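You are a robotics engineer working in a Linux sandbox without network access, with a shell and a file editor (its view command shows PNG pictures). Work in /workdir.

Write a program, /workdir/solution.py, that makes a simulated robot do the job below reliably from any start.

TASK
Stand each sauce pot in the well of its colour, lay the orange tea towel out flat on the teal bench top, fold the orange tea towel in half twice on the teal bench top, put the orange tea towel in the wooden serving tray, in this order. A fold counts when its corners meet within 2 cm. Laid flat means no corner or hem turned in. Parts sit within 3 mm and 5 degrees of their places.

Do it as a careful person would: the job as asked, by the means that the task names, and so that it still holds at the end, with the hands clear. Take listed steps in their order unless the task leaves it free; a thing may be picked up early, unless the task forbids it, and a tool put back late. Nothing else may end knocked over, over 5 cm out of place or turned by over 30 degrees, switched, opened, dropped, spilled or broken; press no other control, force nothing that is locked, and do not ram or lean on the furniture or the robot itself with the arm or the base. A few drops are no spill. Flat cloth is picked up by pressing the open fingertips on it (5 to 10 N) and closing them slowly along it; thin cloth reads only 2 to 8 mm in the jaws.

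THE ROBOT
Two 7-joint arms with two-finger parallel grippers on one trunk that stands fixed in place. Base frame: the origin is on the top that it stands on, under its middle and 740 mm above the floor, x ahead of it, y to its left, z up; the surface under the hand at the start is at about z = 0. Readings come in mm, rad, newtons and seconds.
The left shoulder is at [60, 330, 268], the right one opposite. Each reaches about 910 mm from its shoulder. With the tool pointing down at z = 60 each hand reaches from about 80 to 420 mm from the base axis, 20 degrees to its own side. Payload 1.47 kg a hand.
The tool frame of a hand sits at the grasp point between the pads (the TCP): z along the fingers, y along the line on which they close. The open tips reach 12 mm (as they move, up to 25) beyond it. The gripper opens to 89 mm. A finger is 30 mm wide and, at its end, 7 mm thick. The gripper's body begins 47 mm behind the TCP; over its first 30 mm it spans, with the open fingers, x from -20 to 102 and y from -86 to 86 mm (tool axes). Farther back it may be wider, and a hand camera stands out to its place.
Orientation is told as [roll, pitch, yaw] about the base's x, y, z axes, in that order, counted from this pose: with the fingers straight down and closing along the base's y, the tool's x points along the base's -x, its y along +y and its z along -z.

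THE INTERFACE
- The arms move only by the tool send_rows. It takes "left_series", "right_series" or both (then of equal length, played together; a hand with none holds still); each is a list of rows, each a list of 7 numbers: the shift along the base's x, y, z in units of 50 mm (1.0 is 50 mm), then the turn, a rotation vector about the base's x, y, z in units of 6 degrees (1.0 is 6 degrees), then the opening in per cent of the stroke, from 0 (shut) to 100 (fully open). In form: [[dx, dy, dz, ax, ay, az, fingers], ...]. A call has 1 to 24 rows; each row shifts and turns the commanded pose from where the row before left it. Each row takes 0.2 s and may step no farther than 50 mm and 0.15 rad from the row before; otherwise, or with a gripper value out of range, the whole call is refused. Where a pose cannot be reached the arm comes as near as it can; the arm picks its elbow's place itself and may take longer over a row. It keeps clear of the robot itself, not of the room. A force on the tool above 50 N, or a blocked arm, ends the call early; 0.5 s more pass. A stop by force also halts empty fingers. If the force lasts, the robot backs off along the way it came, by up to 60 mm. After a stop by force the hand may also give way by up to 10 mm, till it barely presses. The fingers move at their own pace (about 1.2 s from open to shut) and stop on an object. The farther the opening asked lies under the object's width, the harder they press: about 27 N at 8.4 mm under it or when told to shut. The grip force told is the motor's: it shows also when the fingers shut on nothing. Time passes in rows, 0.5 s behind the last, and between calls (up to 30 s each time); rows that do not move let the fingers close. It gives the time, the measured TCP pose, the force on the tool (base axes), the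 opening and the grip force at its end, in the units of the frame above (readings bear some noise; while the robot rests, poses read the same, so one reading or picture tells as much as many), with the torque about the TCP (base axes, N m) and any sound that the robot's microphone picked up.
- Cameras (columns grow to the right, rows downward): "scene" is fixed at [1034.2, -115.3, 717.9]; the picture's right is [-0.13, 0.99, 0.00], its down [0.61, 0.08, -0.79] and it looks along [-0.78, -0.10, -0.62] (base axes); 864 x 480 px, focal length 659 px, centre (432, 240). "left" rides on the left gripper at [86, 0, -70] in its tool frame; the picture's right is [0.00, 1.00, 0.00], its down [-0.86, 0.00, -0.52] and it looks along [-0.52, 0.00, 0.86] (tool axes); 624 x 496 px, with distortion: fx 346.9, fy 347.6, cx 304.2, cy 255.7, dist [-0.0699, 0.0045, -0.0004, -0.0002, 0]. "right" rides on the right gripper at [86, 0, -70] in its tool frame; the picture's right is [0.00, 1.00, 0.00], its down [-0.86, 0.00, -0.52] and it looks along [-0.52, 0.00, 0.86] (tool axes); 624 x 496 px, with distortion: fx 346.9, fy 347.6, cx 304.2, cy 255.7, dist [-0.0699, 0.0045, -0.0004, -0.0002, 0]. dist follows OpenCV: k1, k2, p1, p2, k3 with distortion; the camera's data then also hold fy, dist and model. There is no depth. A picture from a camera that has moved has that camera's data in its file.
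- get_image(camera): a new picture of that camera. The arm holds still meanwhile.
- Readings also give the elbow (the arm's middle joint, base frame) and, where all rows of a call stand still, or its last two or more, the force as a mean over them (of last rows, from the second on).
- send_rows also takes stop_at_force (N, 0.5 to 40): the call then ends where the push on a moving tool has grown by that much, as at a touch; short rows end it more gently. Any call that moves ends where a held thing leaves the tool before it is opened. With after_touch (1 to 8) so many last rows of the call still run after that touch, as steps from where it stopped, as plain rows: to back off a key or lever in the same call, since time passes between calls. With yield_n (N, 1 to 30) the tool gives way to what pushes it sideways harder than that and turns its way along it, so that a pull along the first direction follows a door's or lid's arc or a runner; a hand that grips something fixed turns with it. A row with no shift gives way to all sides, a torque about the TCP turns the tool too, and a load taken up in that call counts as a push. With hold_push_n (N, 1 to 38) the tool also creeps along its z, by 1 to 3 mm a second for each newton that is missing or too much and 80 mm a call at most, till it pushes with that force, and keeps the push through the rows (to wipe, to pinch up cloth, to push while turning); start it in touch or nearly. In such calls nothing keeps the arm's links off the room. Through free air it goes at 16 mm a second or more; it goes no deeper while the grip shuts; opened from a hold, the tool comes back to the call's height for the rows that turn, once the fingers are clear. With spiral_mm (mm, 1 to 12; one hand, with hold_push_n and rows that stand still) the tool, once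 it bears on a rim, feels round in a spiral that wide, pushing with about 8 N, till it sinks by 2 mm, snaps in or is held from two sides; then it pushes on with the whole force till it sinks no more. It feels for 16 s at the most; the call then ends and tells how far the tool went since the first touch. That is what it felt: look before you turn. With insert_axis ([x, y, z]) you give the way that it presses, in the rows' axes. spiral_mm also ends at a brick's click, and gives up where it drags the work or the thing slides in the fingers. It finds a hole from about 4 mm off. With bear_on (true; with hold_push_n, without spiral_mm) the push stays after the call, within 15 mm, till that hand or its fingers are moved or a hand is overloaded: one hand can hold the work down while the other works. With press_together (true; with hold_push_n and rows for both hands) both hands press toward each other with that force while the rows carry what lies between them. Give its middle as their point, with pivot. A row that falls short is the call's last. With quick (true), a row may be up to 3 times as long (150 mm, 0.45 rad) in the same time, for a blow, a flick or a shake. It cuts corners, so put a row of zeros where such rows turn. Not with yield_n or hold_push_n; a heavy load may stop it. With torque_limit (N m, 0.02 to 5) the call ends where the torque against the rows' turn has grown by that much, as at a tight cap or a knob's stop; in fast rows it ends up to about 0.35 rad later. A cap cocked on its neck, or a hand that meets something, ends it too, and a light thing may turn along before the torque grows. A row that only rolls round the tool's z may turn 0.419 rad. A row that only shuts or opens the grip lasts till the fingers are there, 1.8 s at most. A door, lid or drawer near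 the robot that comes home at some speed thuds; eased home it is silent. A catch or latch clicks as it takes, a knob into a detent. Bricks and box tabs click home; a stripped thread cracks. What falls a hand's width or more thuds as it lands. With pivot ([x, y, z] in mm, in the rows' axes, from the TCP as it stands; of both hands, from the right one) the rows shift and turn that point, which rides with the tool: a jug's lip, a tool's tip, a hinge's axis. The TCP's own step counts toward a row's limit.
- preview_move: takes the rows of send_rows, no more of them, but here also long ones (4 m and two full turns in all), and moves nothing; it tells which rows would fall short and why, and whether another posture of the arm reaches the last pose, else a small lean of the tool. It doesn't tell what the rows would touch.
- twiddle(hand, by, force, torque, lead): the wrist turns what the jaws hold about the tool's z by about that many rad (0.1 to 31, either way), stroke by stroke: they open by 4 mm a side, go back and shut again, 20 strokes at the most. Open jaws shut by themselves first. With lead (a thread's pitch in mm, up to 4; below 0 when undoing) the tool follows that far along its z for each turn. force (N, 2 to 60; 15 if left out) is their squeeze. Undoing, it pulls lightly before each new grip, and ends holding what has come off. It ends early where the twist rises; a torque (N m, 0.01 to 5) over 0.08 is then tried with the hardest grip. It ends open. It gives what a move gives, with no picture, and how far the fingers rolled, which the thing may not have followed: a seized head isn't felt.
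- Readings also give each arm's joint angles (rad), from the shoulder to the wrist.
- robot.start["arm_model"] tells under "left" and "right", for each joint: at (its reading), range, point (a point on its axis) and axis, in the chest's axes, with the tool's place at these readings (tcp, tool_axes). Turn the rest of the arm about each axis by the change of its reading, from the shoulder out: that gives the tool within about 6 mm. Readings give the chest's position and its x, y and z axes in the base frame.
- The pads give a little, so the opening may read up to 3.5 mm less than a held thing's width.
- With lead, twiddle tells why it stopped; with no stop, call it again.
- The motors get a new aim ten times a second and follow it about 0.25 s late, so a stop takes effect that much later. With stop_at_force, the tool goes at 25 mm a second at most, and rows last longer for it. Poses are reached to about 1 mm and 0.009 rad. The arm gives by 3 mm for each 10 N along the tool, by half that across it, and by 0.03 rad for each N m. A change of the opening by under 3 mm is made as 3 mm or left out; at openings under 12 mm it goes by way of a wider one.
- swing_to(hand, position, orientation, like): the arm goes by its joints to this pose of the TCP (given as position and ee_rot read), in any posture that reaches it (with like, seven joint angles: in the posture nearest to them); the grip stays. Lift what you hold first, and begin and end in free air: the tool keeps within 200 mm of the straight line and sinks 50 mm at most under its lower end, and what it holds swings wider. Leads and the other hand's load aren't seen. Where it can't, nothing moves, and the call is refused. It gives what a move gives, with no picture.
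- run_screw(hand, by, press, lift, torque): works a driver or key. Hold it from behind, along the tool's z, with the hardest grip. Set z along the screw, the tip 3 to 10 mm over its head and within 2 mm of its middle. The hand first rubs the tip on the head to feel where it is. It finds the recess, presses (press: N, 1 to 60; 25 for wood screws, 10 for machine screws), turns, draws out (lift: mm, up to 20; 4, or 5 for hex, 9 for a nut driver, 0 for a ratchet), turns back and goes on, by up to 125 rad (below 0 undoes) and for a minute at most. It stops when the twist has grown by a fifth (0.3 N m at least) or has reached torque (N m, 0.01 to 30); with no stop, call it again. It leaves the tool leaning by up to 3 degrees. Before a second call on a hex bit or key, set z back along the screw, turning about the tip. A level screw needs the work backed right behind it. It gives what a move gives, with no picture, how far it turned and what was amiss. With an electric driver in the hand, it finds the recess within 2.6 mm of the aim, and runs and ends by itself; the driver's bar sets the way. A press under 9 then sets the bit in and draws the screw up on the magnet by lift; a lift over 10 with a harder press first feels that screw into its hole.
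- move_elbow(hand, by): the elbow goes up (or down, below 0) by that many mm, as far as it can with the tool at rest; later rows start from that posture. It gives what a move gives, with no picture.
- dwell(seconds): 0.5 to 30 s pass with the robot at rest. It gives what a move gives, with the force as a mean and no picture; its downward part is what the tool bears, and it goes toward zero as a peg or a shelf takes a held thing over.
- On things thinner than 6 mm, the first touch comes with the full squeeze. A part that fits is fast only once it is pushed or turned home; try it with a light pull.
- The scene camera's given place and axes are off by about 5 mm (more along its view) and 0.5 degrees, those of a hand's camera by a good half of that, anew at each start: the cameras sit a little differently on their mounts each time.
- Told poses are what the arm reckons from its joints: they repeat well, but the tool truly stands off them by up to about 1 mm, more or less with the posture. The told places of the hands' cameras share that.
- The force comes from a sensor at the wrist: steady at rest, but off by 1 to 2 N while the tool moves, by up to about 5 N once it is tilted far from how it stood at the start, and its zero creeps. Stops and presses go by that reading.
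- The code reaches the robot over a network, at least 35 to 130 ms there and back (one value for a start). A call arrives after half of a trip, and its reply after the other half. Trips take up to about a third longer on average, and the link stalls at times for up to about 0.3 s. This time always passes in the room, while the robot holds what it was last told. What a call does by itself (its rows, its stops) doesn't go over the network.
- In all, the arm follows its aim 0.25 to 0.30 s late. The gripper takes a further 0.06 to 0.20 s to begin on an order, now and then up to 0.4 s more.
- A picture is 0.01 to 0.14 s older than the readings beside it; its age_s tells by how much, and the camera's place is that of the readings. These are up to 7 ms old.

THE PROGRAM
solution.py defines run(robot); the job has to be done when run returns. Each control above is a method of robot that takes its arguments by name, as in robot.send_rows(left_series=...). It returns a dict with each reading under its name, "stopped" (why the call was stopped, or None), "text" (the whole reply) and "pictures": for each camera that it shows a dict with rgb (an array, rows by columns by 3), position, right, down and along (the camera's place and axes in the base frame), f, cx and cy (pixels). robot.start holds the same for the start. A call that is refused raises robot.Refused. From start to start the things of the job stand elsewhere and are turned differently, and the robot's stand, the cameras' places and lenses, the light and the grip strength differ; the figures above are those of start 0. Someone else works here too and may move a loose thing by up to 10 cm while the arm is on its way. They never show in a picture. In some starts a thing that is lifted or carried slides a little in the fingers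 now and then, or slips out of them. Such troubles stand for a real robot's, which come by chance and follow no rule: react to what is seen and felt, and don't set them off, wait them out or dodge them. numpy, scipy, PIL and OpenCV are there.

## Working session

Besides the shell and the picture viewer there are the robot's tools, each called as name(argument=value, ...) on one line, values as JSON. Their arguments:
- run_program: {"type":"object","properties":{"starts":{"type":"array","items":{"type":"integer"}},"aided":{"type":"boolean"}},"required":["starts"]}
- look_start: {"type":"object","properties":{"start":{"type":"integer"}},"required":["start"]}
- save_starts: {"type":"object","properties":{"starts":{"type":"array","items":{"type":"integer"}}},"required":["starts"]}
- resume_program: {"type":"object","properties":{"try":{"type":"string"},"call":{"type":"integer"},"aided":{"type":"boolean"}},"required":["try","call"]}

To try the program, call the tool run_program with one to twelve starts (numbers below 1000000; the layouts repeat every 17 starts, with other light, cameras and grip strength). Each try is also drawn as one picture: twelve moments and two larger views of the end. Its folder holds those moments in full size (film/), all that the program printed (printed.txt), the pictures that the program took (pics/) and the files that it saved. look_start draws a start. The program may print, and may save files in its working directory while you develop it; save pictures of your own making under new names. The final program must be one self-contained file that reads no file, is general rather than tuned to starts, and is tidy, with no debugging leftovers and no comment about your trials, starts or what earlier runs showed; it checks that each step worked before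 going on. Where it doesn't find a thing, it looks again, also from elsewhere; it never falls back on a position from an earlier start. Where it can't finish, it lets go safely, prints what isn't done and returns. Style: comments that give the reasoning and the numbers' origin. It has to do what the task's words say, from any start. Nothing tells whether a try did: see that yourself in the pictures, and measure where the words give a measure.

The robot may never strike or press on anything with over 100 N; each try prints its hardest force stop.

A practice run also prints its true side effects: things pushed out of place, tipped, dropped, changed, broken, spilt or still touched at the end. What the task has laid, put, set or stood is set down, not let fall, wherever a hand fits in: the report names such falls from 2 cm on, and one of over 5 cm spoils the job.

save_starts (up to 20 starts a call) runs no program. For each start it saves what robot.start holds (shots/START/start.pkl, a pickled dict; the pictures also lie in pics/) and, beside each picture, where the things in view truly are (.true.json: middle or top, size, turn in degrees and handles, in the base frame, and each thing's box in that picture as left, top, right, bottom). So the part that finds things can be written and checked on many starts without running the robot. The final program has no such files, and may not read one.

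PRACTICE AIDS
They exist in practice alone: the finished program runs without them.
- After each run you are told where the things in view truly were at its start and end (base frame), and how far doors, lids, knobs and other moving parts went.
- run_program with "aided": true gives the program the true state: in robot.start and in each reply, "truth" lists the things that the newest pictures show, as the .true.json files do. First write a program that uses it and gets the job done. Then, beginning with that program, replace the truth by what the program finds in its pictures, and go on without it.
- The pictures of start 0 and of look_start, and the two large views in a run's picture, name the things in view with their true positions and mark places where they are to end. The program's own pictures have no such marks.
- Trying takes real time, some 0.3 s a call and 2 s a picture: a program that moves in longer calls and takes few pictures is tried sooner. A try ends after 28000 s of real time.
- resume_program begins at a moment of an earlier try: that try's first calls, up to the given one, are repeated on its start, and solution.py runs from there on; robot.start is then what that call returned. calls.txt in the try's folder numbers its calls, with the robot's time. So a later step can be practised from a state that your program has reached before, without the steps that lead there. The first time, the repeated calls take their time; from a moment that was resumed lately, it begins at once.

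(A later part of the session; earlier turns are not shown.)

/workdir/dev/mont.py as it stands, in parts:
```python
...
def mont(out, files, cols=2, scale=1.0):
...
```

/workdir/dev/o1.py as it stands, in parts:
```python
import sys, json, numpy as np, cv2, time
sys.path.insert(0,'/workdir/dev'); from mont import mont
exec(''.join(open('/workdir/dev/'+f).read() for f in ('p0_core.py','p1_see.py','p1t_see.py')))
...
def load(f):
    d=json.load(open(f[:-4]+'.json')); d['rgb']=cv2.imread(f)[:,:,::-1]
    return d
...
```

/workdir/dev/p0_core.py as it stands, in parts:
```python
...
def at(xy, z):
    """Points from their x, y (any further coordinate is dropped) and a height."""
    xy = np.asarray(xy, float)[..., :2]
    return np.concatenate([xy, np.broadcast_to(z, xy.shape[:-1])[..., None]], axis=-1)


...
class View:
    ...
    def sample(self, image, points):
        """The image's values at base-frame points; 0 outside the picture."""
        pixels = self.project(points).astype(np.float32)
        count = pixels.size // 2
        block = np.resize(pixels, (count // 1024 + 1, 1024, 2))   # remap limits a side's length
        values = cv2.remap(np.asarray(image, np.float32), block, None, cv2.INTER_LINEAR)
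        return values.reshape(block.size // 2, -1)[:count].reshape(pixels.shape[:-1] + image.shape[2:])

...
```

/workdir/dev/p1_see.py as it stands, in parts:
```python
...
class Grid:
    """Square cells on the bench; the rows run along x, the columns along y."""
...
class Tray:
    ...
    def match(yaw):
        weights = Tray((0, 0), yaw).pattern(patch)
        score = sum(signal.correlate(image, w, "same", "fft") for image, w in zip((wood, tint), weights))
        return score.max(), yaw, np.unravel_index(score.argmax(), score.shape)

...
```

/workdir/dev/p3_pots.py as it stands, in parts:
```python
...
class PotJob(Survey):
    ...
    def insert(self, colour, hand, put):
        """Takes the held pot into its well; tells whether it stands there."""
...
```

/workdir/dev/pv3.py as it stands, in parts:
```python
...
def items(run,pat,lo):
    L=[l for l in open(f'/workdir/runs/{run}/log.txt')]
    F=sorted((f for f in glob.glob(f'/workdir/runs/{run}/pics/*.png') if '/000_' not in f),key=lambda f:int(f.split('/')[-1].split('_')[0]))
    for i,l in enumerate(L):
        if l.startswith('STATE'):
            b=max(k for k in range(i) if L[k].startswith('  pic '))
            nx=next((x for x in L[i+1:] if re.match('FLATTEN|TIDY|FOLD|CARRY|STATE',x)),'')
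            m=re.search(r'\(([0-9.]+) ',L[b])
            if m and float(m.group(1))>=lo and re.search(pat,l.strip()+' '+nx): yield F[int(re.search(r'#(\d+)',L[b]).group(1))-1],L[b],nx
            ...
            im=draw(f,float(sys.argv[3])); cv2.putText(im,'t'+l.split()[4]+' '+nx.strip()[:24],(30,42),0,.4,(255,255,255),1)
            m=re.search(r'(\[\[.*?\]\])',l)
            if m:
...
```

```bash
cd /workdir; python3 dev/pv3.py v/a.png 8 2.6 0.93 'TIDY|FLATTEN' 073_start55 073_start56 073_start57 073_start62 073_start65; ls runs | tail -40 | tr '\n' ' '; grep -h "pic " runs/073_start62/log.txt | sed -n 4,12p | cut -c1-330
```

```text
045_start35 046_start35 047_start35 048_start35 049_start35 050_start35 051_start35 052_start35 053_start35 054_start35 055_start35 056_start35 057_start35 058_start35 059_start35 060_start35 061_start35 062_start35 063_start35 064_start35 065_start35 066_start35 067_start35 068_start35 069_start35 070_start35 071_start0 072_start1 073_start51 073_start53 073_start55 073_start56 073_start57 073_start58 073_start60 073_start62 073_start63 073_start64 073_start65 073_start67   pic #27 right t 242 (0.328 ([338,-159] 90 [409,118]) [320,36] [395,118] [5.7,38.0,31.4,1.0] 0.873) {53 [[391,-327,17],[388,-105,1],[367,34,1],[337,-328,1]] 0.34}
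  pic #28 right t 244 (0.327 ([338,-158] 90 [408,118]) [314,34] [393,118] [14.3,40.6,19.3,0.5] 0.912) {53 [[391,-327,17],[388,-105,1],[367,34,1],[337,-328,1]] 0.34}
  pic #29 right t 247 (0.316 ([336,-158] 90 [399,121]) [289,55] [396,118] [2.5,26.4,32.6,41.9] 0.663) {53 [[391,-327,17],[388,-105,1],[367,34,1],[337,-328,1]] 0.34}
  pic #30 left t 276 (0.314 ([337,-59] 94.7 [328,167]) [123,34] [307,166] [2,1,102,7] 0.802) {170 [[399,73,1],[331,-241,10],[350,-249,93],[304,103,1]] 0.33}
  pic #31 left t 279 (0.182 ([336,19] 156 [196,149]) [135,82] [178,142] [73.3,4.4,35.3,0.7] 0.791) {170 [[399,73,1],[331,-241,10],[350,-249,93],[304,103,1]] 0.33}
  pic #32 right t 316 (0.698 ([337,-66] 85.8 [413,220]) [321,176] [405,217] [9.1,5.7,24.7,4.8] 0.981) {18 [[455,112,1],[419,-272,1],[340,-236,2],[288,147,1]] 0.69}
  pic #34 right t 364 (0.892 ([406,-9] 92.4 [400,282]) [261,225] [398,271] [30.3,7.4,4.5,3.6] 0.97) {27 [[477,194,1],[516,-159,1],[274,-212,1],[274,187,1]] 0.9}
  pic #36 right t 384 (0.956 ([327,-17] 89.2 [400,281]) [376,255] [395,276] [23.9,5.3,5.6,4.1] 1) {13 [[464,180,1],[431,-171,1],[188,-214,1],[195,184,1]] 0.98}
  pic #37 right t 386 (0.961 ([327,-18] 89.4 [400,280]) [378,256] [396,278] [22.8,4.1,6.7,3.7] 1) {13 [[464,180,1],[431,-171,1],[188,-214,1],[195,184,1]] 0.98}
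```

View /workdir/v/a.png

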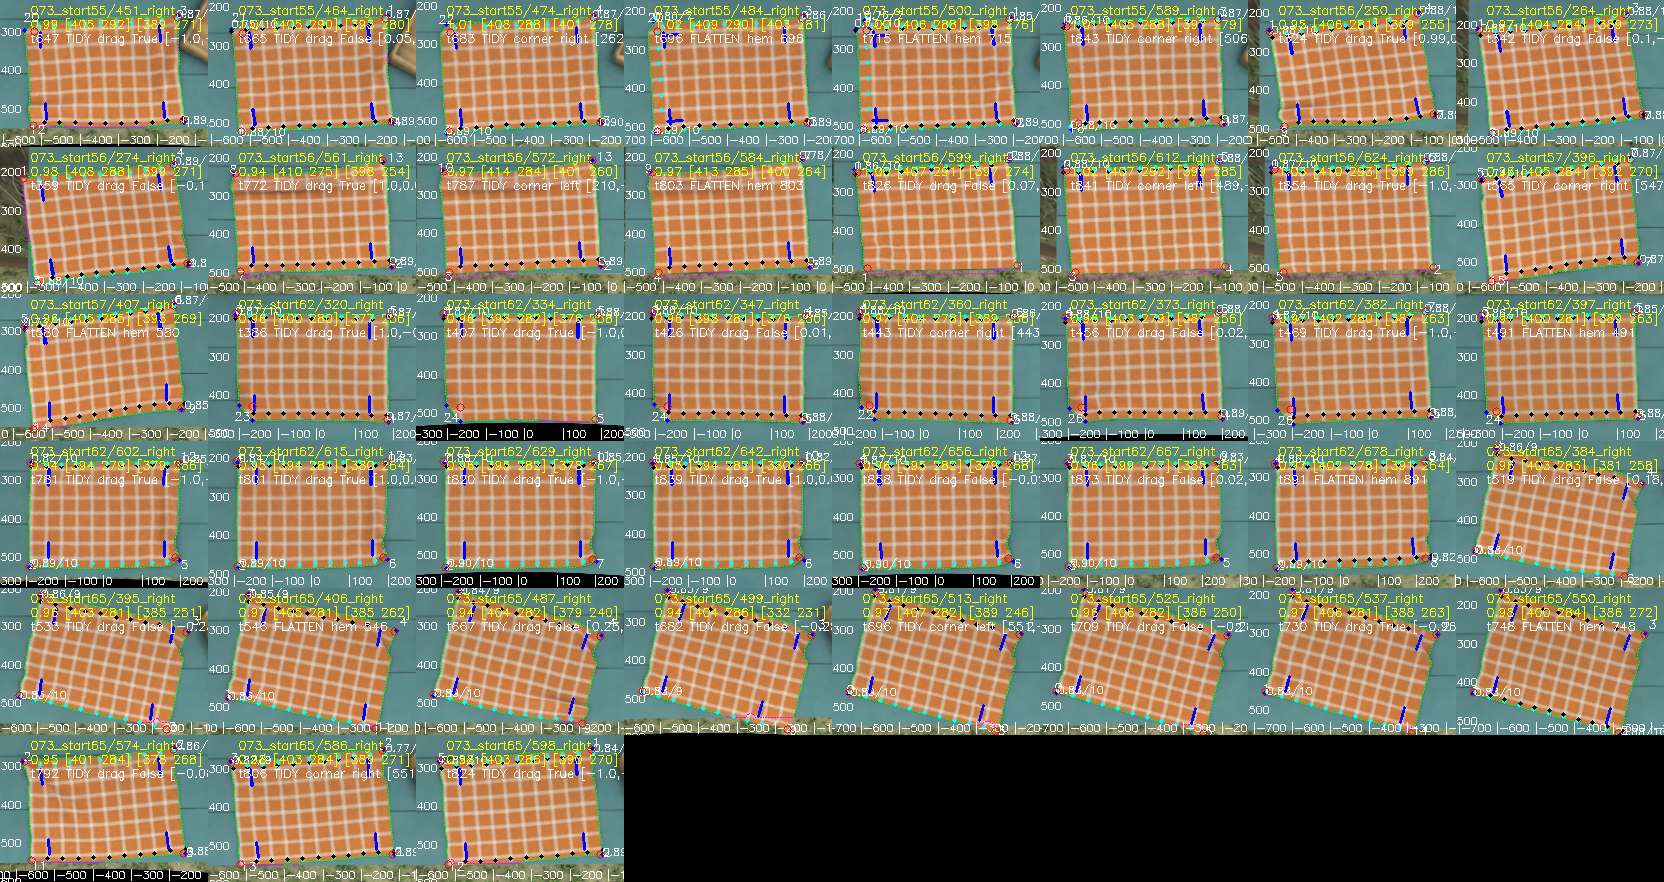

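```bash
cd /workdir; cat > dev/cn.py <<'E'
"""cn.py run: true corners against the outline's frame, for open towels"""
import sys,glob,re,json,numpy as np
for d in sorted(glob.glob('/workdir/runs/%s_*'%sys.argv[1])):
    L=open(d+'/log.txt').read().split('\n'); way=0; print(d[-7:]); last=None
    for i,l in enumerate(L):
        m=re.match(r'  span (\S+) (\S+)',l)
        if m: way=int(m.group(2)); print('   lay',way,'span',m.group(1))
        if l.startswith('  pic '): last=l
        if l.startswith('STATE') and last:
            m=re.search(r't (\S+) \((\S+) \((\[.*?\]) (\S+) (\[.*?\])\) (\[.*?\]) (\[.*?\]) (\[.*?\]) \S+\) \{\S+ (\[\[.*\]\]) (\S+)\}',last)
            if not m or float(m.group(2))<float(sys.argv[2]): continue
            c=np.array(json.loads(m.group(3))); a=np.radians(float(m.group(4))); s=np.array(json.loads(m.group(5))); C=np.array(json.loads(m.group(9)),float)
            u=np.array([np.cos(a),np.sin(a)]); u*=np.sign(u[1]); v=np.array([u[1],-u[0]])
            out=[]
            for sx,sy in ((1,-1),(1,1),(-1,-1),(-1,1)):
                f=c+sx*s[1]/2*v+sy*s[0]/2*u; k=np.linalg.norm(C[:,:2]-f,axis=1).argmin(); e=f-C[k,:2]
                out.append('%s%s %3.0f,%3.0f,z%-3.0f'%('Ld' if sx==way else 'Tr','RL'[sy>0],e@v*sx,e@u*sy,C[k,2]))
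            nx=next((x for x in L[i+1:] if re.match('FLATTEN|TIDY|FOLD|CARRY|STATE',x)),'')
            print('     ',m.group(1),m.group(2),m.group(10),m.group(5),m.group(6),' | '.join(out),l[:7],nx[:24])
E
python3 dev/cn.py 073 0.8
```

```text
start51
   lay 1 span 367
   lay -1 span 444
   lay -1 span 372
   lay -1 span 374
   lay 1 span 322
   lay -1 span 393
   lay -1 span 354
   lay -1 span 444
   lay -1 span 348
start53
start55
   lay -1 span 445
   lay -1 span 443
   lay -1 span 443
   lay 1 span 256
      630 0.885 0.9 [394,280] [324,236] LdR  34,  6,z5   | LdL  14, -1,z1   | TrR  32, 22,z1   | TrL  10,  2,z6   STATE 0 TIDY drag True [1.0,0.08
      647 0.958 0.96 [399,287] [383,268] LdR  16,  7,z6   | LdL  11,  2,z1   | TrR  28, 20,z1   | TrL   7,  6,z10  STATE 0 TIDY drag True [-1.0,-0.
      665 0.971 0.98 [399,283] [385,276] LdR   2,  7,z7   | LdL   8,  1,z1   | TrR  27, 21,z1   | TrL   6,  4,z7   STATE 0 TIDY drag False [0.05,-1
      683 0.973 0.99 [400,282] [393,274] LdR   2,  6,z7   | LdL   4,  1,z1   | TrR  24, 24,z1   | TrL   6,  2,z9   STATE 0 TIDY corner right [262,-
      696 0.982 0.99 [401,284] [395,275] LdR   3,  7,z7   | LdL   6,  2,z1   | TrR  22, 19,z1   | TrL   6,  4,z8   STATE 0 FLATTEN hem 696
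      715 0.964 0.98 [399,282] [390,271] LdR   3,  4,z7   | LdL   8,  1,z1   | TrR  21, 21,z1   | TrL   6,  6,z5   STATE 0 FLATTEN hem 715
   lay -1 span 304
      749 0.842 0.85 [399,244] [391,237] TrR  15, 15,z13  | TrL   1,  3,z1   | LdR  26, 10,z25  | LdL  44, 13,z15  STATE 0 TIDY drag True [-1.0,0.0
      768 0.856 0.87 [398,249] [390,244] TrR  19, 14,z13  | TrL   3,  3,z1   | LdR  26, 11,z23  | LdL  43, 11,z15  STATE 0 TIDY drag True [1.0,-0.0
      787 0.858 0.87 [401,247] [393,243] TrR  17, 16,z13  | TrL   2,  5,z1   | LdR  28,  8,z22  | LdL  41, 12,z15  STATE 0 FLATTEN hem 787
   lay 1 span 304
      824 0.838 0.86 [399,249] [388,220] LdR  16, 21,z14  | LdL  27,  0,z2   | TrR   5,  2,z1   | TrL  14,  1,z1   STATE 0 TIDY drag True [1.0,0.08
      843 0.969 0.98 [397,282] [389,274] LdR  19, 21,z14  | LdL   4,  1,z2   | TrR   8,  2,z1   | TrL   7,  2,z1   STATE 0 TIDY corner right [506,-
      859 0.975 0.99 [399,281] [393,273] LdR   7, 13,z17  | LdL   3,  2,z2   | TrR   8,  2,z1   | TrL   7,  3,z1   STATE 1 STATE 2 895 0.879
   lay -1 span 444
   lay -1 span 444
   lay 1 span 223
   lay -1 span 329
start56
   lay -1 span 410
   lay 1 span 307
      289 0.818 0.83 [407,263] [384,221] LdR  22, 20,z1   | LdL   2, 11,z2   | TrR  17, -3,z9   | TrL   7, 19,z1   STATE 0 TIDY drag True [1.0,0.02
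      306 0.86 0.87 [400,280] [162,218] LdR  55,  7,z1   | LdL   9, 11,z1   | TrR  10, -2,z10  | TrL   5, 16,z1   STATE 0 TIDY drag True [-0.99,-0
      324 0.942 0.95 [405,282] [382,252] LdR  25,  3,z1   | LdL   7, 12,z1   | TrR   6, -2,z9   | TrL   9, 21,z1   STATE 0 TIDY drag True [0.99,0.1
      342 0.973 0.98 [404,283] [388,276] LdR   1,  4,z2   | LdL  10,  8,z1   | TrR  10, -3,z9   | TrL   8, 24,z1   STATE 0 TIDY drag False [0.1,-0.
      359 0.96 0.98 [402,279] [384,272] LdR  -2,  2,z2   | LdL   8,  8,z1   | TrR   8, -7,z5   | TrL  11, 18,z1   STATE 0 TIDY drag False [-0.11,0
      373 0.978 0.98 [409,278] [397,272] LdR   0,  7,z1   | LdL   8,  9,z1   | TrR   7, -2,z9   | TrL   5, 22,z1   STATE 1 STATE 2 406 0.871
   lay -1 span 428
   lay 1 span 238
      684 0.905 0.91 [403,287] [220,242] LdR  43, 16,z1   | LdL   9,  6,z6   | TrR  11, -1,z5   | TrL   7, 17,z3   STATE 0 TIDY drag True [-0.99,-0
      698 0.889 0.95 [406,278] [232,231] LdR  36, 15,z-41 | LdL   1,  4,z6   | TrR   8, -0,z5   | TrL   5, 16,z3   STATE 0 TIDY drag False [-0.12,0
      715 0.895 0.96 [406,287] [155,224] LdR  54, 17,z-45 | LdL   8,  7,z6   | TrR   5,  0,z7   | TrL   3, 15,z3   STATE 0 FLATTEN hem 715
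   lay -1 span 308
      753 0.873 0.87 [413,258] [398,239] TrR  12,  6,z1   | TrL  12, 12,z7   | LdR   2,  7,z1   | LdL   0, 20,z1   STATE 0 TIDY drag True [-1.0,-0.
      772 0.934 0.93 [409,277] [397,253] TrR  16,  2,z1   | TrL   3, 13,z7   | LdR   6,  8,z1   | LdL   2, 17,z1   STATE 0 TIDY drag True [1.0,0.07
      787 0.949 0.95 [411,278] [399,260] TrR  11,  3,z1   | TrL   3, 13,z6   | LdR   5,  8,z1   | LdL   3, 16,z1   STATE 0 TIDY corner left [210,-3
      803 0.96 0.96 [408,283] [399,263] TrR  16,  1,z1   | TrL   3, 12,z6   | LdR   5,  8,z1   | LdL   3, 12,z2   STATE 0 FLATTEN hem 803
      826 0.967 0.96 [404,288] [388,262] TrR  27,  6,z1   | TrL   6,  8,z6   | LdR  11, -0,z10  | LdL   5, 12,z2   STATE 0 TIDY drag False [0.07,-1
      841 0.969 0.99 [405,283] [394,265] TrR   8, 10,z-7  | TrL   3,  6,z6   | LdR   8, -0,z10  | LdL   5, 10,z2   STATE 0 TIDY corner left [489,-6
      854 0.966 0.99 [405,283] [394,264] TrR   8, 10,z-7  | TrL   1,  5,z4   | LdR   8, -0,z10  | LdL   5, 11,z2   STATE 0 TIDY drag True [-1.0,-0.
      874 0.991 0.99 [404,284] [395,277] TrR   4,  8,z1   | TrL   3,  6,z5   | LdR   9, -1,z10  | LdL   3, 14,z2   STATE 1 STATE 2 910 0.868
   lay -1 span 443
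   lay 1 span 249
   lay -1 span 311
      1154 0.82 0.85 [399,277] [307,224] TrR  -1,  3,z3   | TrL  32, -1,z-1  | LdR   2,  9,z1   | LdL   1, 42,z1   STATE 0 TIDY drag True [-0.98,0.
start57
   lay -1 span 431
   lay -1 span 443
   lay -1 span 444
   lay 1 span 222
   lay -1 span 331
   lay 1 span 306
      545 0.827 0.84 [412,245] [389,228] LdR  -0, 10,z11  | LdL   1, 22,z4   | TrR   9, 25,z1   | TrL   9,  5,z1   STATE 0 TIDY drag True [-0.99,-0
      565 0.962 0.97 [405,285] [392,271] LdR   4,  3,z14  | LdL   5, 19,z4   | TrR  12, 10,z1   | TrL   9,  4,z1   STATE 0 TIDY corner right [547,-
      580 0.961 0.98 [406,283] [393,270] LdR   2, -2,z7   | LdL   6, 19,z4   | TrR  12, 10,z1   | TrL   8,  5,z1   STATE 0 FLATTEN hem 580
   lay 1 span 309
      623 0.854 0.87 [401,248] [395,239] LdR  43, 14,z17  | LdL  34,  7,z10  | TrR   6,  2,z1   | TrL  13,  9,z1   STATE 0 TIDY drag True [1.0,0.06
      639 0.862 0.87 [400,254] [392,241] LdR  46, 11,z18  | LdL  40,  7,z8   | TrR   8,  0,z1   | TrL   9, 13,z1   STATE 0 TIDY drag True [-1.0,-0.
      658 0.869 0.88 [401,252] [394,243] LdR  43, 12,z18  | LdL  38,  7,z8   | TrR   8,  1,z1   | TrL   9, 12,z1   STATE 0 FLATTEN hem 658
   lay -1 span 310
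   lay -1 span 444
   lay 1 span 222
   lay -1 span 443
   lay -1 span 390
   lay 1 span 313
   lay -1 span 313
start58
   lay -1 span 412
   lay -1 span 443
   lay -1 span 443
   lay -1 span 443
   lay 1 span 218
   lay -1 span 259
      623 0.911 0.93 [397,280] [368,243] TrR   2,  5,z10  | TrL  31,  1,z1   | LdR  19, 18,z1   | LdL  13,  8,z10  STATE 0 TIDY drag True [-1.0,0.1
      643 0.923 0.94 [395,280] [377,254] TrR   2,  5,z10  | TrL  26,  0,z1   | LdR  19, 20,z1   | LdL   1, 11,z11  STATE 0 TIDY drag True [1.0,-0.0
      661 0.951 0.97 [400,281] [384,269] TrR   2,  3,z9   | TrL  13,  7,z1   | LdR  10, 19,z1   | LdL   4,  7,z11  STATE 0 TIDY drag False [-0.07,-
      679 0.948 0.96 [404,278] [389,266] TrR   3,  5,z9   | TrL  11,  6,z1   | LdR   6, 23,z1   | LdL   4,  6,z11  STATE 0 TIDY drag True [-1.0,0.0
      699 0.958 0.98 [400,281] [388,272] TrR   2,  5,z10  | TrL  12,  4,z1   | LdR   7, 16,z1   | LdL   3,  5,z10  STATE 0 TIDY drag False [0.07,1.
      714 0.957 0.98 [405,277] [392,271] TrR   4,  4,z12  | TrL   4, 10,z1   | LdR   5, 16,z1   | LdL   4,  6,z10  STATE 0 TIDY corner right [223,-
      728 0.962 0.98 [403,279] [389,272] TrR   3,  5,z12  | TrL   8,  7,z1   | LdR   4,  8,z1   | LdL   4,  5,z11  STATE 1 STATE 2 762 0.882
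start60
   lay -1 span 399
   lay 1 span 408
   lay -1 span 281
      394 0.823 0.86 [392,263] [357,217] TrR  26,  1,z8   | TrL   7, -0,z3   | LdR   2, -0,z1   | LdL  52, 68,z19  STATE 0 TIDY drag True [-0.99,0.
      415 0.868 0.91 [392,279] [349,222] TrR  25,  1,z8   | TrL   9, -1,z3   | LdR  15, -3,z1   | LdL  61, 71,z5   STATE 0 TIDY drag True [0.99,-0.
      430 0.924 0.96 [396,278] [351,226] TrR   6,  6,z8   | TrL  11,  0,z3   | LdR   2, -1,z1   | LdL  62, 69,z4   STATE 0 TIDY drag False [0.23,0.
      449 0.912 0.97 [396,280] [344,201] TrR  11,  3,z8   | TrL   7,  2,z3   | LdR   0,  0,z1   | LdL  63, 69,z4   STATE 0 TIDY corner left [327,-5
      467 0.923 0.98 [397,282] [343,221] TrR  12,  1,z8   | TrL   7,  7,z3   | LdR   1, -1,z1   | LdL  55, 53,z3   STATE 0 TIDY drag True [0.98,-0.
   lay 1 span 304
      505 0.894 0.93 [397,278] [370,251] LdR   1, 16,z6   | LdL  -0, 17,z5   | TrR   2, -2,z1   | TrL  24, 13,z31  STATE 0 TIDY drag True [1.0,0.07
      524 0.938 0.98 [396,284] [377,268] LdR   6, 10,z7   | LdL   4, 11,z2   | TrR   4, -1,z1   | TrL  16, 13,z32  STATE 0 TIDY drag False [0.1,-1.
      536 0.944 0.98 [396,279] [388,267] LdR   4,  6,z6   | LdL   4,  4,z2   | TrR   0, -1,z1   | TrL  15, 13,z32  STATE 0 TIDY drag True [-0.99,-0
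      556 0.953 0.99 [396,282] [386,274] LdR   7,  4,z7   | LdL   0,  8,z2   | TrR   1, -1,z1   | TrL  18, 14,z31  STATE 0 TIDY drag False [-0.11,0
      570 0.955 0.99 [399,279] [389,271] LdR   3,  5,z7   | LdL   1,  6,z1   | TrR   4, -0,z1   | TrL  14, 16,z32  STATE 1 STATE 2 610 0.902
   lay -1 span 350
   lay -1 span 443
   lay -1 span 381
start62
   lay -1 span 397
   lay 1 span 307
      364 0.892 0.9 [400,282] [261,225] LdR  37, 46,z1   | LdL  62,  0,z1   | TrR   1,  3,z1   | TrL  17, -1,z1   STATE 0 TIDY drag True [1.0,0.04
      386 0.961 0.98 [400,280] [378,256] LdR  34, 48,z1   | LdL   5,  1,z1   | TrR   3,  3,z1   | TrL   6, -1,z1   STATE 0 TIDY drag True [1.0,-0.0
      407 0.966 0.98 [399,282] [375,261] LdR  35, 45,z1   | LdL   5,  3,z1   | TrR   3,  1,z1   | TrL   7, -1,z1   STATE 0 TIDY drag True [-1.0,0.0
      426 0.963 0.99 [398,281] [376,260] LdR  35, 44,z1   | LdL   4,  1,z1   | TrR   2,  1,z1   | TrL   7, -1,z1   STATE 0 TIDY drag False [0.01,1.
      443 0.971 0.99 [405,278] [392,258] LdR  34, 32,z1   | LdL   5,  3,z1   | TrR   3,  2,z1   | TrL   2,  4,z1   STATE 0 TIDY corner right [443,-
      456 0.963 0.99 [403,280] [387,257] LdR  39, 39,z1   | LdL   5,  1,z1   | TrR   6,  3,z1   | TrL   3,  2,z1   STATE 0 TIDY drag False [0.02,-1
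      469 0.974 1 [403,280] [387,264] LdR  36, 40,z2   | LdL   5,  1,z1   | TrR   1,  4,z1   | TrL   5,  1,z1   STATE 0 TIDY drag True [-1.0,-0.
      491 0.974 0.99 [400,281] [390,263] LdR  29, 33,z1   | LdL   5,  2,z1   | TrR   3,  1,z1   | TrL   5, -0,z1   STATE 0 FLATTEN hem 491
   lay 1 span 302
   lay -1 span 416
   lay 1 span 248
      656 0.822 0.84 [387,264] [360,238] LdR   9, 11,z1   | LdL   5, 15,z2   | TrR   5,  2,z1   | TrL  38, -4,z1   STATE 0 TIDY drag True [0.99,0.1
      674 0.891 0.91 [386,280] [353,249] LdR   5, 11,z10  | LdL  21, -2,z3   | TrR   3,  2,z1   | TrL  30, -5,z1   STATE 0 TIDY drag True [0.99,0.1
      692 0.9 0.92 [390,281] [360,250] LdR   1, 14,z3   | LdL  25,  1,z3   | TrR   6,  1,z1   | TrL  25, -0,z1   STATE 0 TIDY drag True [-0.99,-0
      711 0.897 0.92 [389,282] [356,247] LdR   6, 10,z6   | LdL  25, -1,z3   | TrR   3,  2,z1   | TrL  29, -3,z1   STATE 0 FLATTEN hem 711
   lay -1 span 291
      781 0.945 0.95 [397,279] [380,264] TrR   8,  3,z1   | TrL  24, 15,z22  | LdR   1,  8,z1   | LdL  10,  1,z1   STATE 0 TIDY drag True [-1.0,-0.
      801 0.95 0.98 [394,281] [379,263] TrR   6,  2,z1   | TrL  25, 12,z22  | LdR   2,  5,z1   | LdL  10,  0,z1   STATE 0 TIDY drag True [1.0,0.01
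      820 0.961 0.98 [394,282] [378,267] TrR   5,  3,z1   | TrL  21,  8,z17  | LdR   3,  3,z1   | LdL   9,  0,z1   STATE 0 TIDY drag True [-1.0,-0.
      839 0.956 0.98 [395,282] [381,266] TrR   5,  4,z1   | TrL  25, 12,z22  | LdR   5,  3,z1   | LdL   9,  1,z1   STATE 0 TIDY drag True [1.0,0.01
      858 0.962 0.98 [395,282] [379,270] TrR   4,  5,z1   | TrL  20,  9,z19  | LdR   6,  2,z1   | LdL  11,  1,z1   STATE 0 TIDY drag False [-0.02,1
      873 0.961 0.98 [401,278] [387,264] TrR   5,  4,z1   | TrL  23, 12,z21  | LdR   3,  6,z1   | LdL   6,  4,z1   STATE 0 TIDY drag False [0.02,-1
      891 0.968 0.99 [402,279] [391,264] TrR   3,  4,z1   | TrL  19, 11,z19  | LdR   4,  5,z1   | LdL   7,  5,z1   STATE 0 FLATTEN hem 891
   lay 1 span 301
   lay -1 span 409
   lay -1 span 349
      1086 0.822 0.84 [397,253] [372,234] TrR  16,  5,z11  | TrL  38, 23,z24  | LdR  18, 18,z32  | LdL  32,  9,z16  STATE 0 TIDY drag True [-1.0,-0.
      1108 0.825 0.84 [394,249] [374,229] TrR  12,  4,z11  | TrL  36, 22,z24  | LdR  18, 17,z31  | LdL  30,  7,z15  STATE 0 TIDY drag True [1.0,0.0]
      1131 0.825 0.86 [395,253] [376,227] TrR  13,  4,z11  | TrL  38, 22,z24  | LdR  22, 14,z30  | LdL  30,  7,z15  STATE 0 FLATTEN hem 1131
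   lay 1 span 299
start63
   lay 1 span 336
   lay -1 span 317
      407 0.837 0.83 [410,256] [402,228] TrR   6,  9,z1   | TrL  22, 10,z14  | LdR   2, 37,z1   | LdL  14, 17,z1   STATE 0 TIDY drag True [-1.0,-0.
      425 0.933 0.92 [409,276] [399,257] TrR  10,  8,z1   | TrL  24, 10,z13  | LdR  -1, 22,z1   | LdL   5, 17,z1   STATE 0 TIDY drag True [-1.0,-0.
   lay 1 span 311
   lay -1 span 444
   lay -1 span 395
   lay -1 span 443
   lay -1 span 443
   lay -1 span 389
   lay -1 span 389
   lay -1 span 443
   lay 1 span 243
   lay -1 span 444
   lay 1 span 221
start64
   lay -1 span 444
   lay -1 span 412
   lay -1 span 426
   lay -1 span 410
   lay -1 span 423
   lay -1 span 444
   lay -1 span 385
   lay 1 span 302
   lay -1 span 310
      1011 0.924 0.93 [405,284] [333,237] TrR   5,  5,z1   | TrL  14, 17,z1   | LdR  13, 13,z13  | LdL  41,  6,z1   STATE 0 TIDY drag True [-0.99,-0
      1032 0.957 0.96 [406,281] [391,257] TrR  -0, 10,z1   | TrL  13,  6,z1   | LdR  15, 11,z13  | LdL  17,  9,z1   STATE 0 TIDY drag True [1.0,0.07
      1049 0.971 0.98 [404,281] [393,271] TrR   3,  6,z1   | TrL   7, 11,z1   | LdR  15, 13,z13  | LdL   7,  2,z1   STATE 1 STATE 2 1089 0.905
start65
   lay -1 span 382
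   lay -1 span 355
   lay 1 span 305
      465 0.825 0.84 [410,257] [315,215] LdR   1, 12,z1   | LdL  -1, 12,z8   | TrR   2, 25,z3   | TrL  52,  2,z5   STATE 0 TIDY drag True [0.99,-0.
      482 0.844 0.85 [407,261] [349,213] LdR   2, 12,z1   | LdL  17,  8,z9   | TrR   3, 20,z4   | TrL  42,  2,z5   STATE 0 TIDY drag True [-0.99,0.
      501 0.925 0.94 [402,280] [383,234] LdR   2,  3,z6   | LdL  26,  7,z6   | TrR   4,  8,z3   | TrL  32,  8,z5   STATE 0 TIDY drag True [0.98,-0.
      519 0.962 0.97 [404,283] [381,259] LdR   7,  4,z6   | LdL  12,  6,z5   | TrR   5, 10,z3   | TrL  27,  9,z5   STATE 0 TIDY drag False [0.18,0.
      533 0.962 0.98 [406,282] [385,249] LdR   3,  9,z2   | LdL   4,  5,z5   | TrR  13,  4,z3   | TrL  20, 13,z5   STATE 0 TIDY drag False [-0.23,-
      546 0.972 0.99 [406,281] [387,265] LdR   3, 10,z4   | LdL   6,  4,z6   | TrR   7,  6,z3   | TrL  18, 10,z5   STATE 0 FLATTEN hem 546
      572 0.925 0.93 [406,272] [358,234] LdR   2,  8,z2   | LdL   7,  4,z4   | TrR   1,  7,z3   | TrL  40, 16,z6   STATE 0 FLATTEN hem 572
   lay 1 span 308
      614 0.826 0.83 [406,262] [277,202] LdR   1, 11,z1   | LdL  36,  8,z12  | TrR   3, 10,z5   | TrL  30,  8,z5   STATE 0 TIDY drag True [0.99,-0.
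      631 0.854 0.87 [400,280] [198,200] LdR   2, 13,z4   | LdL  61, 10,z21  | TrR   4,  7,z5   | TrL  32,  6,z4   STATE 0 TIDY drag True [-0.98,0.
      648 0.9 0.91 [399,282] [303,211] LdR   5,  3,z4   | LdL  46,  5,z9   | TrR   2,  7,z4   | TrL  36,  5,z5   STATE 0 TIDY drag True [0.98,-0.
      667 0.944 0.96 [405,282] [379,243] LdR   4,  4,z4   | LdL  21,  7,z3   | TrR   5,  5,z4   | TrL  29, 13,z5   STATE 0 TIDY drag False [0.23,0.
      682 0.95 0.98 [404,285] [344,234] LdR   9,  6,z3   | LdL  10,  7,z-20 | TrR   6,  6,z5   | TrL  25,  9,z5   STATE 0 TIDY drag False [-0.25,-
      696 0.973 0.99 [406,281] [389,257] LdR   4,  7,z4   | LdL   1,  6,z7   | TrR   4,  7,z5   | TrL  19,  8,z5   STATE 0 TIDY corner left [551,-2
      709 0.968 0.99 [407,284] [387,250] LdR   4,  8,z3   | LdL   4,  3,z-2  | TrR  11,  4,z5   | TrL  17, 13,z5   STATE 0 TIDY drag False [-0.28,-
      730 0.977 0.99 [407,282] [390,265] LdR   3,  8,z4   | LdL   3,  4,z5   | TrR   6,  5,z5   | TrL  17, 11,z5   STATE 0 TIDY drag True [-0.96,0.
      748 0.983 0.99 [401,285] [387,272] LdR   5,  6,z4   | LdL   0,  3,z4   | TrR   7,  5,z4   | TrL  17,  7,z5   STATE 0 FLATTEN hem 748
   lay -1 span 316
      792 0.954 0.97 [403,283] [380,270] TrR  20,  2,z5   | TrL   9,  4,z4   | LdR   4,  3,z1   | LdL   4, 11,z5   STATE 0 TIDY drag False [-0.08,1
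      806 0.981 1 [404,283] [390,274] TrR  12,  2,z4   | TrL   1,  5,z4   | LdR   4,  5,z1   | LdL  10,  7,z5   STATE 0 TIDY corner right [551,-
      824 0.986 1 [404,288] [390,273] TrR  15,  2,z2   | TrL   6,  4,z4   | LdR   3,  8,z1   | LdL   9,  3,z5   STATE 0 TIDY drag True [-1.0,-0.
      841 0.993 1 [404,285] [391,279] TrR   6,  4,z2   | TrL   3,  4,z4   | LdR   5,  6,z1   | LdL   9,  6,z5   STATE 1 STATE 2 874 0.869
start67
   lay -1 span 442
   lay -1 span 443
   lay 1 span 266
      529 0.806 0.81 [387,272] [349,230] LdR  17,  9,z1   | LdL  -5, 29,z9   | TrR  23,  1,z1   | TrL  10,  3,z1   STATE 0 TIDY drag True [-1.0,0.0
      550 0.871 0.88 [378,284] [353,260] LdR  23, -1,z1   | LdL   5,  9,z8   | TrR  33,-12,z1   | TrL   7,  3,z1   STATE 0 TIDY drag True [1.0,-0.0
      566 0.896 0.9 [380,286] [358,271] LdR  27, -2,z1   | LdL   7,  7,z11  | TrR  27, -7,z1   | TrL   7,  3,z1   STATE 0 TIDY drag False [0.04,1.
      581 0.971 0.99 [401,286] [394,269] LdR   8,  2,z3   | LdL   9,  7,z12  | TrR   6,  7,z2   | TrL   4,  5,z1   STATE 0 TIDY corner left [547,-1
      592 0.978 0.99 [400,287] [393,273] LdR   8,  1,z3   | LdL   5,  5,z10  | TrR   7,  7,z2   | TrL   8,  3,z1   STATE 1 STATE 2 630 0.909
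   lay -1 span 422
```

```bash
cd /workdir; for r in 073_start58 073_start65 073_start67 073_start60 073_start64 073_start56; do echo $r; grep -n -A14 "^FOLD" runs/$r/log.txt | grep -E "FOLD|scene|pat|SPREAD|pinch|pic " | cut -c1-260; done
```

```text
073_start58
149:FOLD ((2.35 right 180)) [346,-567] [344,-170] 773
151-  pinch ((right [350,-524,1] 180 9.9)) 796
153-  scene #75 511 {36 [[406,-174,1],[395,-243,27],[400,-251,28],[407,-177,5]] 0.27} (39.5 3.9)
154-  scene #76 516 {23 [[406,-174,1],[402,-189,9],[407,-169,7],[410,-177,2]] 0.27} (39.5 43.9)
156-  pat right 0 0
157-  scene #77 524 {24 [[406,-173,1],[407,-174,8],[408,-169,6],[410,-177,2]] 0.26} (39.5 88.9)
158-  pic #78 right t 824 (0.239 ([344,-270] 90.2 [199,143]) [195,135] [197,142] [5.6,4.0,0.7,1.9] 1) {24 [[406,-173,1],[407,-174,8],[408,-169,6],[410,-177,2]] 0.26}
160-SPREAD 3 (9) [[406,-173,1],[407,-174,8],[408,-169,6],[410,-177,2]]
073_start65
197:FOLD ((2.33 right 180)) [354,-580] [358,-178] 884
199-  pinch ((right [359,-536,1] 179 10.5)) 906
201-  scene #97 604 {45 [[414,-259,16],[417,-188,1],[423,-187,9],[415,-257,21]] 0.25} (40.2 5.1)
202-  scene #98 609 {18 [[424,-184,8],[420,-187,1],[425,-185,4],[425,-184,6]] 0.27} (40.2 44.1)
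204-  pat right 0 0
205-  scene #99 617 {18 [[425,-183,7],[420,-187,1],[425,-185,4],[425,-184,6]] 0.27} (40.2 88.9)
206-  pic #100 right t 934 (0.252 ([355,-281] 89.5 [204,147]) [203,138] [204,145] [5.5,5.4,5.3,1.3] 1) {18 [[425,-183,7],[420,-187,1],[425,-185,4],[425,-184,6]] 0.27}
208-SPREAD 3 (9) [[425,-183,7],[420,-187,1],[425,-185,4],[425,-184,6]]
073_start67
136:FOLD ((2.36 right 180)) [343,-551] [341,-153] 643
138-  pinch ((right [348,-508,1] 180 9.9)) 665
140-  scene #67 462 {33 [[396,-235,15],[410,-166,11],[411,-168,20],[396,-242,13]] 0.26} (39.9 4.5)
141-  scene #68 467 {20 [[409,-173,9],[413,-164,4],[416,-163,6],[411,-155,7]] 0.27} (39.9 43.5)
142-  pat right 0 0
143-  scene #69 474 {20 [[410,-173,8],[414,-164,4],[417,-163,6],[412,-155,7]] 0.27} (39.9 88.8)
144-  pic #70 right t 690 (0.245 ([344,-256] 89 [205,145]) [192,137] [203,142] [3.94,4.14,4.79,0.46] 0.964) {20 [[410,-173,8],[414,-164,4],[417,-163,6],[412,-155,7]] 0.27}
146-SPREAD 3 (18) [[410,-173,8],[414,-164,4],[417,-163,6],[412,-155,7]]
073_start60
122:FOLD ((2.55 right 180)) [343,-451] [346,-56] 621
124-  pinch ((right [351,-406,3] 179 9.2)) 645
126-  scene #71 424 {47 [[403,-54,3],[398,-142,19],[364,-147,5],[353,-107,1]] 0.24} (39.6 4.3)
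127-  scene #72 429 {24 [[405,-32,1],[406,-16,1],[397,-12,8],[354,-84,1]] 0.26} (39.6 43.6)
128-  pat right 0 0
129-  scene #73 436 {25 [[405,-32,1],[406,-16,1],[397,-12,8],[354,-84,1]] 0.26} (39.6 88.7)
130-  pic #74 right t 670 (0.237 ([343,-114] 89.9 [202,142]) [195,134] [202,138] [5.0,2.6,7.6,0.5] 1) {25 [[405,-32,1],[406,-16,1],[397,-12,8],[354,-84,1]] 0.26}
132-SPREAD 3 (86) [[405,-32,1],[406,-16,1],[397,-12,8],[354,-84,1]]
073_start64
228:FOLD ((5.78 right 180)) [294,-521] [296,-122] 1100
230-  pinch ((right [299,-476,2] 180 11.7)) 1120
232-  scene #91 703 {52 [[357,-125,6],[310,-207,11],[336,-169,52],[353,-147,3]] 0.27} (39.5 10.9)
233-  scene #92 708 {30 [[358,-123,3],[346,-134,30],[355,-127,24],[358,-142,3]] 0.26} (39.5 43.9)
235-  pat right 0 0
236-  scene #93 716 {29 [[357,-105,4],[352,-112,29],[358,-107,21],[357,-124,2]] 0.27} (39.5 88.9)
237-  pic #94 right t 1145 (0.249 ([298,-206] 92.6 [205,151]) [197,135] [203,148] [4.5,6.7,8.5,3.0] 1) {29 [[357,-105,4],[353,-112,29],[358,-107,21],[357,-124,2]] 0.27}
239-SPREAD 3 (30) [[357,-105,4],[353,-112,29],[358,-107,21],[357,-124,2]]
242-  pic #97 right t 1154 (0.248 ([298,-207] 92.6 [204,151]) [198,135] [203,149] [3.7,4.9,8.6,2.6] 1) {29 [[357,-105,4],[353,-112,29],[358,-107,21],[357,-124,2]] 0.27}
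073_start56
75:FOLD ((11 right 174)) [281,-436] [324,-38] 416
77-  pinch ((right [291,-391,4] 174 3.7)) 447
79-  scene #46 298 {37 [[384,-132,14],[385,-57,1],[388,-50,3],[368,-131,33]] 0.25} (40 3.7)
80-  scene #47 303 {33 [[392,-79,7],[392,-5,1],[396,1,3],[390,-75,16]] 0.25} (40 43.7)
81-  pat right 0 0
82-  scene #48 310 {25 [[395,-67,8],[392,-5,2],[396,2,4],[395,-54,21]] 0.25} (40 88.8)
83-  pic #49 right t 470 (0.234 ([326,-79] 81.6 [188,150]) [181,140] [188,148] [3.6,17.5,0.9,1.0] 1) {25 [[395,-67,8],[392,-5,2],[396,2,4],[395,-54,21]] 0.25}
85-SPREAD 3 (69) [[395,-67,8],[392,-5,2],[396,2,4],[395,-54,21]]
191:FOLD ((11 right 175)) [284,-443] [321,-42] 921
193-  pinch ((right [292,-396,3] 174 12.9)) 941
195-  scene #95 629 {37 [[390,-56,9],[369,-89,33],[375,-226,5],[387,-60,1]] 0.3} (39.6 12.6)
196-  scene #96 634 {36 [[391,-54,7],[382,-41,8],[377,-187,6],[387,-57,1]] 0.28} (39.6 44.4)
197-  pat right 0 0
198-  scene #97 641 {36 [[391,-54,7],[382,-41,8],[377,-187,6],[388,-57,1]] 0.28} (39.6 88.8)
199-  pic #98 right t 966 (0.275 ([323,-143] 83.4 [224,166]) [193,140] [222,159] [10.9,6.1,9.4,4.8] 1) {36 [[391,-54,7],[382,-41,8],[377,-187,6],[388,-57,1]] 0.28}
202-  pic #99 right t 968 (0.258 ([320,-153] 82.4 [239,174]) [134,124] [224,164] [39.0,13.2,11.8,55.2] 0.675) {36 [[391,-54,7],[382,-41,8],[377,-187,6],[388,-57,1]] 0.28}
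204-  pinch ((right [367,-59,4] 230 3.7)) 974
205-  pic #100 left t 989 (0.362 ([309,-247] 78.1 [391,162]) [221,24] [378,159] [0.6,18.2,12.8,16.2] 0.695) {171 [[368,-238,1],[330,-454,160],[378,-311,1],[320,-64,34]] 0.38}
```

```bash
cd /workdir; cat dev/o1.py | head -60; cat > dev/pv4.py <<'E'
"""pv4.py out cols size regex runs: raw crops round the tip at the close look before an 'end' line"""
import sys,glob,re; sys.path.insert(0,'/workdir/dev')
from o1 import *
ims=[]
for run in sys.argv[5:]:
    L=open(f'/workdir/runs/{run}/log.txt').read().split('\n')
    F=sorted((f for f in glob.glob(f'/workdir/runs/{run}/pics/*.png') if '/000_' not in f),key=lambda f:int(f.split('/')[-1].split('_')[0]))
    for i,l in enumerate(L):
        if re.match(sys.argv[4],l):
            f=F[int(re.search(r'#(\d+)',L[i-1]).group(1))-1]
            P=[np.array(json.loads(x)) for x in re.findall(r'\[[-0-9.,]+\]',l)]
            v=load(f); c=P[3]; n=int(sys.argv[3]); g=Grid(c-110,c+110,220/n)
            im=v.sample(v.rgb,at(g.xy,2.0)).astype(np.uint8)[...,::-1].copy()
            px=lambda p:(int((p[1]-c[1]+110)*n/220),int((p[0]-c[0]+110)*n/220))
            cv2.circle(im,px(P[3]),3,(255,0,0),-1)
            m=re.search(r'(\[\[.*?\]\])',L[i-1])
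            for p in json.loads(m.group(1)) if m else []: cv2.circle(im,px(p),4,(0,0,255),1)
            cv2.putText(im,run[-2:]+' t'+L[i-1].split()[4],(2,12),0,.4,(255,255,255),1); ims.append(im)
mont(sys.argv[1],ims[:60],int(sys.argv[2]))
E
python3 dev/pv4.py v/a.png 10 165 '  end left' $(ls runs | grep ^073)
```

```text
import sys, json, numpy as np, cv2, time
sys.path.insert(0,'/workdir/dev'); from mont import mont
exec(''.join(open('/workdir/dev/'+f).read() for f in ('p0_core.py','p1_see.py','p1t_see.py')))
_s=open('/workdir/dev/p4_towel.py').read(); HEM_IN,END_IN=40.,45.
import textwrap; exec(textwrap.dedent(_s[_s.index('    def hem_spots'):_s.index('    def hands_at')]))
BENCH=rectangle(np.array([200.,-100]),0,np.array([700,1400])); FAR=Tray((300,2000),0)
def load(f):
    d=json.load(open(f[:-4]+'.json')); d['rgb']=cv2.imread(f)[:,:,::-1]
    return d
def draw(f, cell=1.3, half=(190,270), bench=BENCH, tray=FAR):
    v=View(load(f)); o=Outline(v,bench,tray); draw.o=o
    mid=o.box[0] if o.found else np.array([350,-300.])
    g=Grid(mid-half,mid+half,cell)
    im=(v.sample(v.colour,at(g.xy,2)).clip(0,1)*255).astype(np.uint8)[:,:,::-1].copy()
    px=lambda p:tuple(int(round(c)) for c in g.index(p)[::-1])
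    draw.px=px
    if o.found:
        for p,fr in zip(o.points[::2],o.free[::2]):
            c,r=px(p)
            if 0<=r<im.shape[0] and 0<=c<im.shape[1]: im[r,c]=(0,255,0) if fr else (255,0,255)
        for c in o.corners: cv2.circle(im,px(c.place),2,(255,0,0),-1)
        for h in o.hems:
            for m in h.marks: cv2.circle(im,px(m+6*h.first[1]*(1+(h.first[0]@left_of(h.first[1])>0))),2,(0,0,0) if h.first[0]@left_of(h.first[1])>0 else (255,255,0),-1)
            cv2.putText(im,'%.2f/%d'%(h.score,len(h.marks)),px(h.marks[0]),0,.35,(255,255,255),1)
            sp=hem_spots(o,h)
            for p in sp or (): d=20*h.first[1]; cv2.line(im,px(p-d),px(p+d),(255,0,0),2)
        if o.share>=.8:
            for c,u in zip(o.frame,o.cuts): cv2.putText(im,'%.0f'%u,px(c),0,.4,(255,255,255),1)
        cv2.putText(im,'%.2f %s %s'%(o.share,o.box[2].round().astype(int),o.spans.min(1).round().astype(int)),(30,28),0,0.4,(0,255,255),1)
    for x in range(-200,800,100): cv2.putText(im,str(x),(0,int(g.index((x,0))[0])+4),0,.35,(255,255,255),1)
    for y in range(-900,900,100): cv2.putText(im,'|'+str(y),(int(g.index((0,y))[1])-2,im.shape[0]-4),0,.35,(255,255,255),1)
    cv2.putText(im,'/'.join([p for p in f.split('/') if p not in('runs','pics','','workdir')])[:-4],(30,14),0,0.4,(0,255,255),1)
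    return im
if __name__=='__main__':
    mont(sys.argv[1],[draw(f,cell=float(sys.argv[3])) for f in sys.argv[4:]],int(sys.argv[2]))Traceback (most recent call last):
  File "/workdir/dev/pv4.py", line 13, in <module>
    im=v.sample(v.rgb,at(g.xy,2.0)).astype(np.uint8)[...,::-1].copy()
       ^^^^^^^^
AttributeError: 'dict' object has no attribute 'sample'
```

```bash
cd /workdir; sed -i 's/v=load(f); c=P\[3\]/v=View(load(f)); c=P[3]/' dev/pv4.py; python3 dev/pv4.py v/a.png 10 165 '  end left' $(ls runs | grep ^073)
```

```text
(no output)
```

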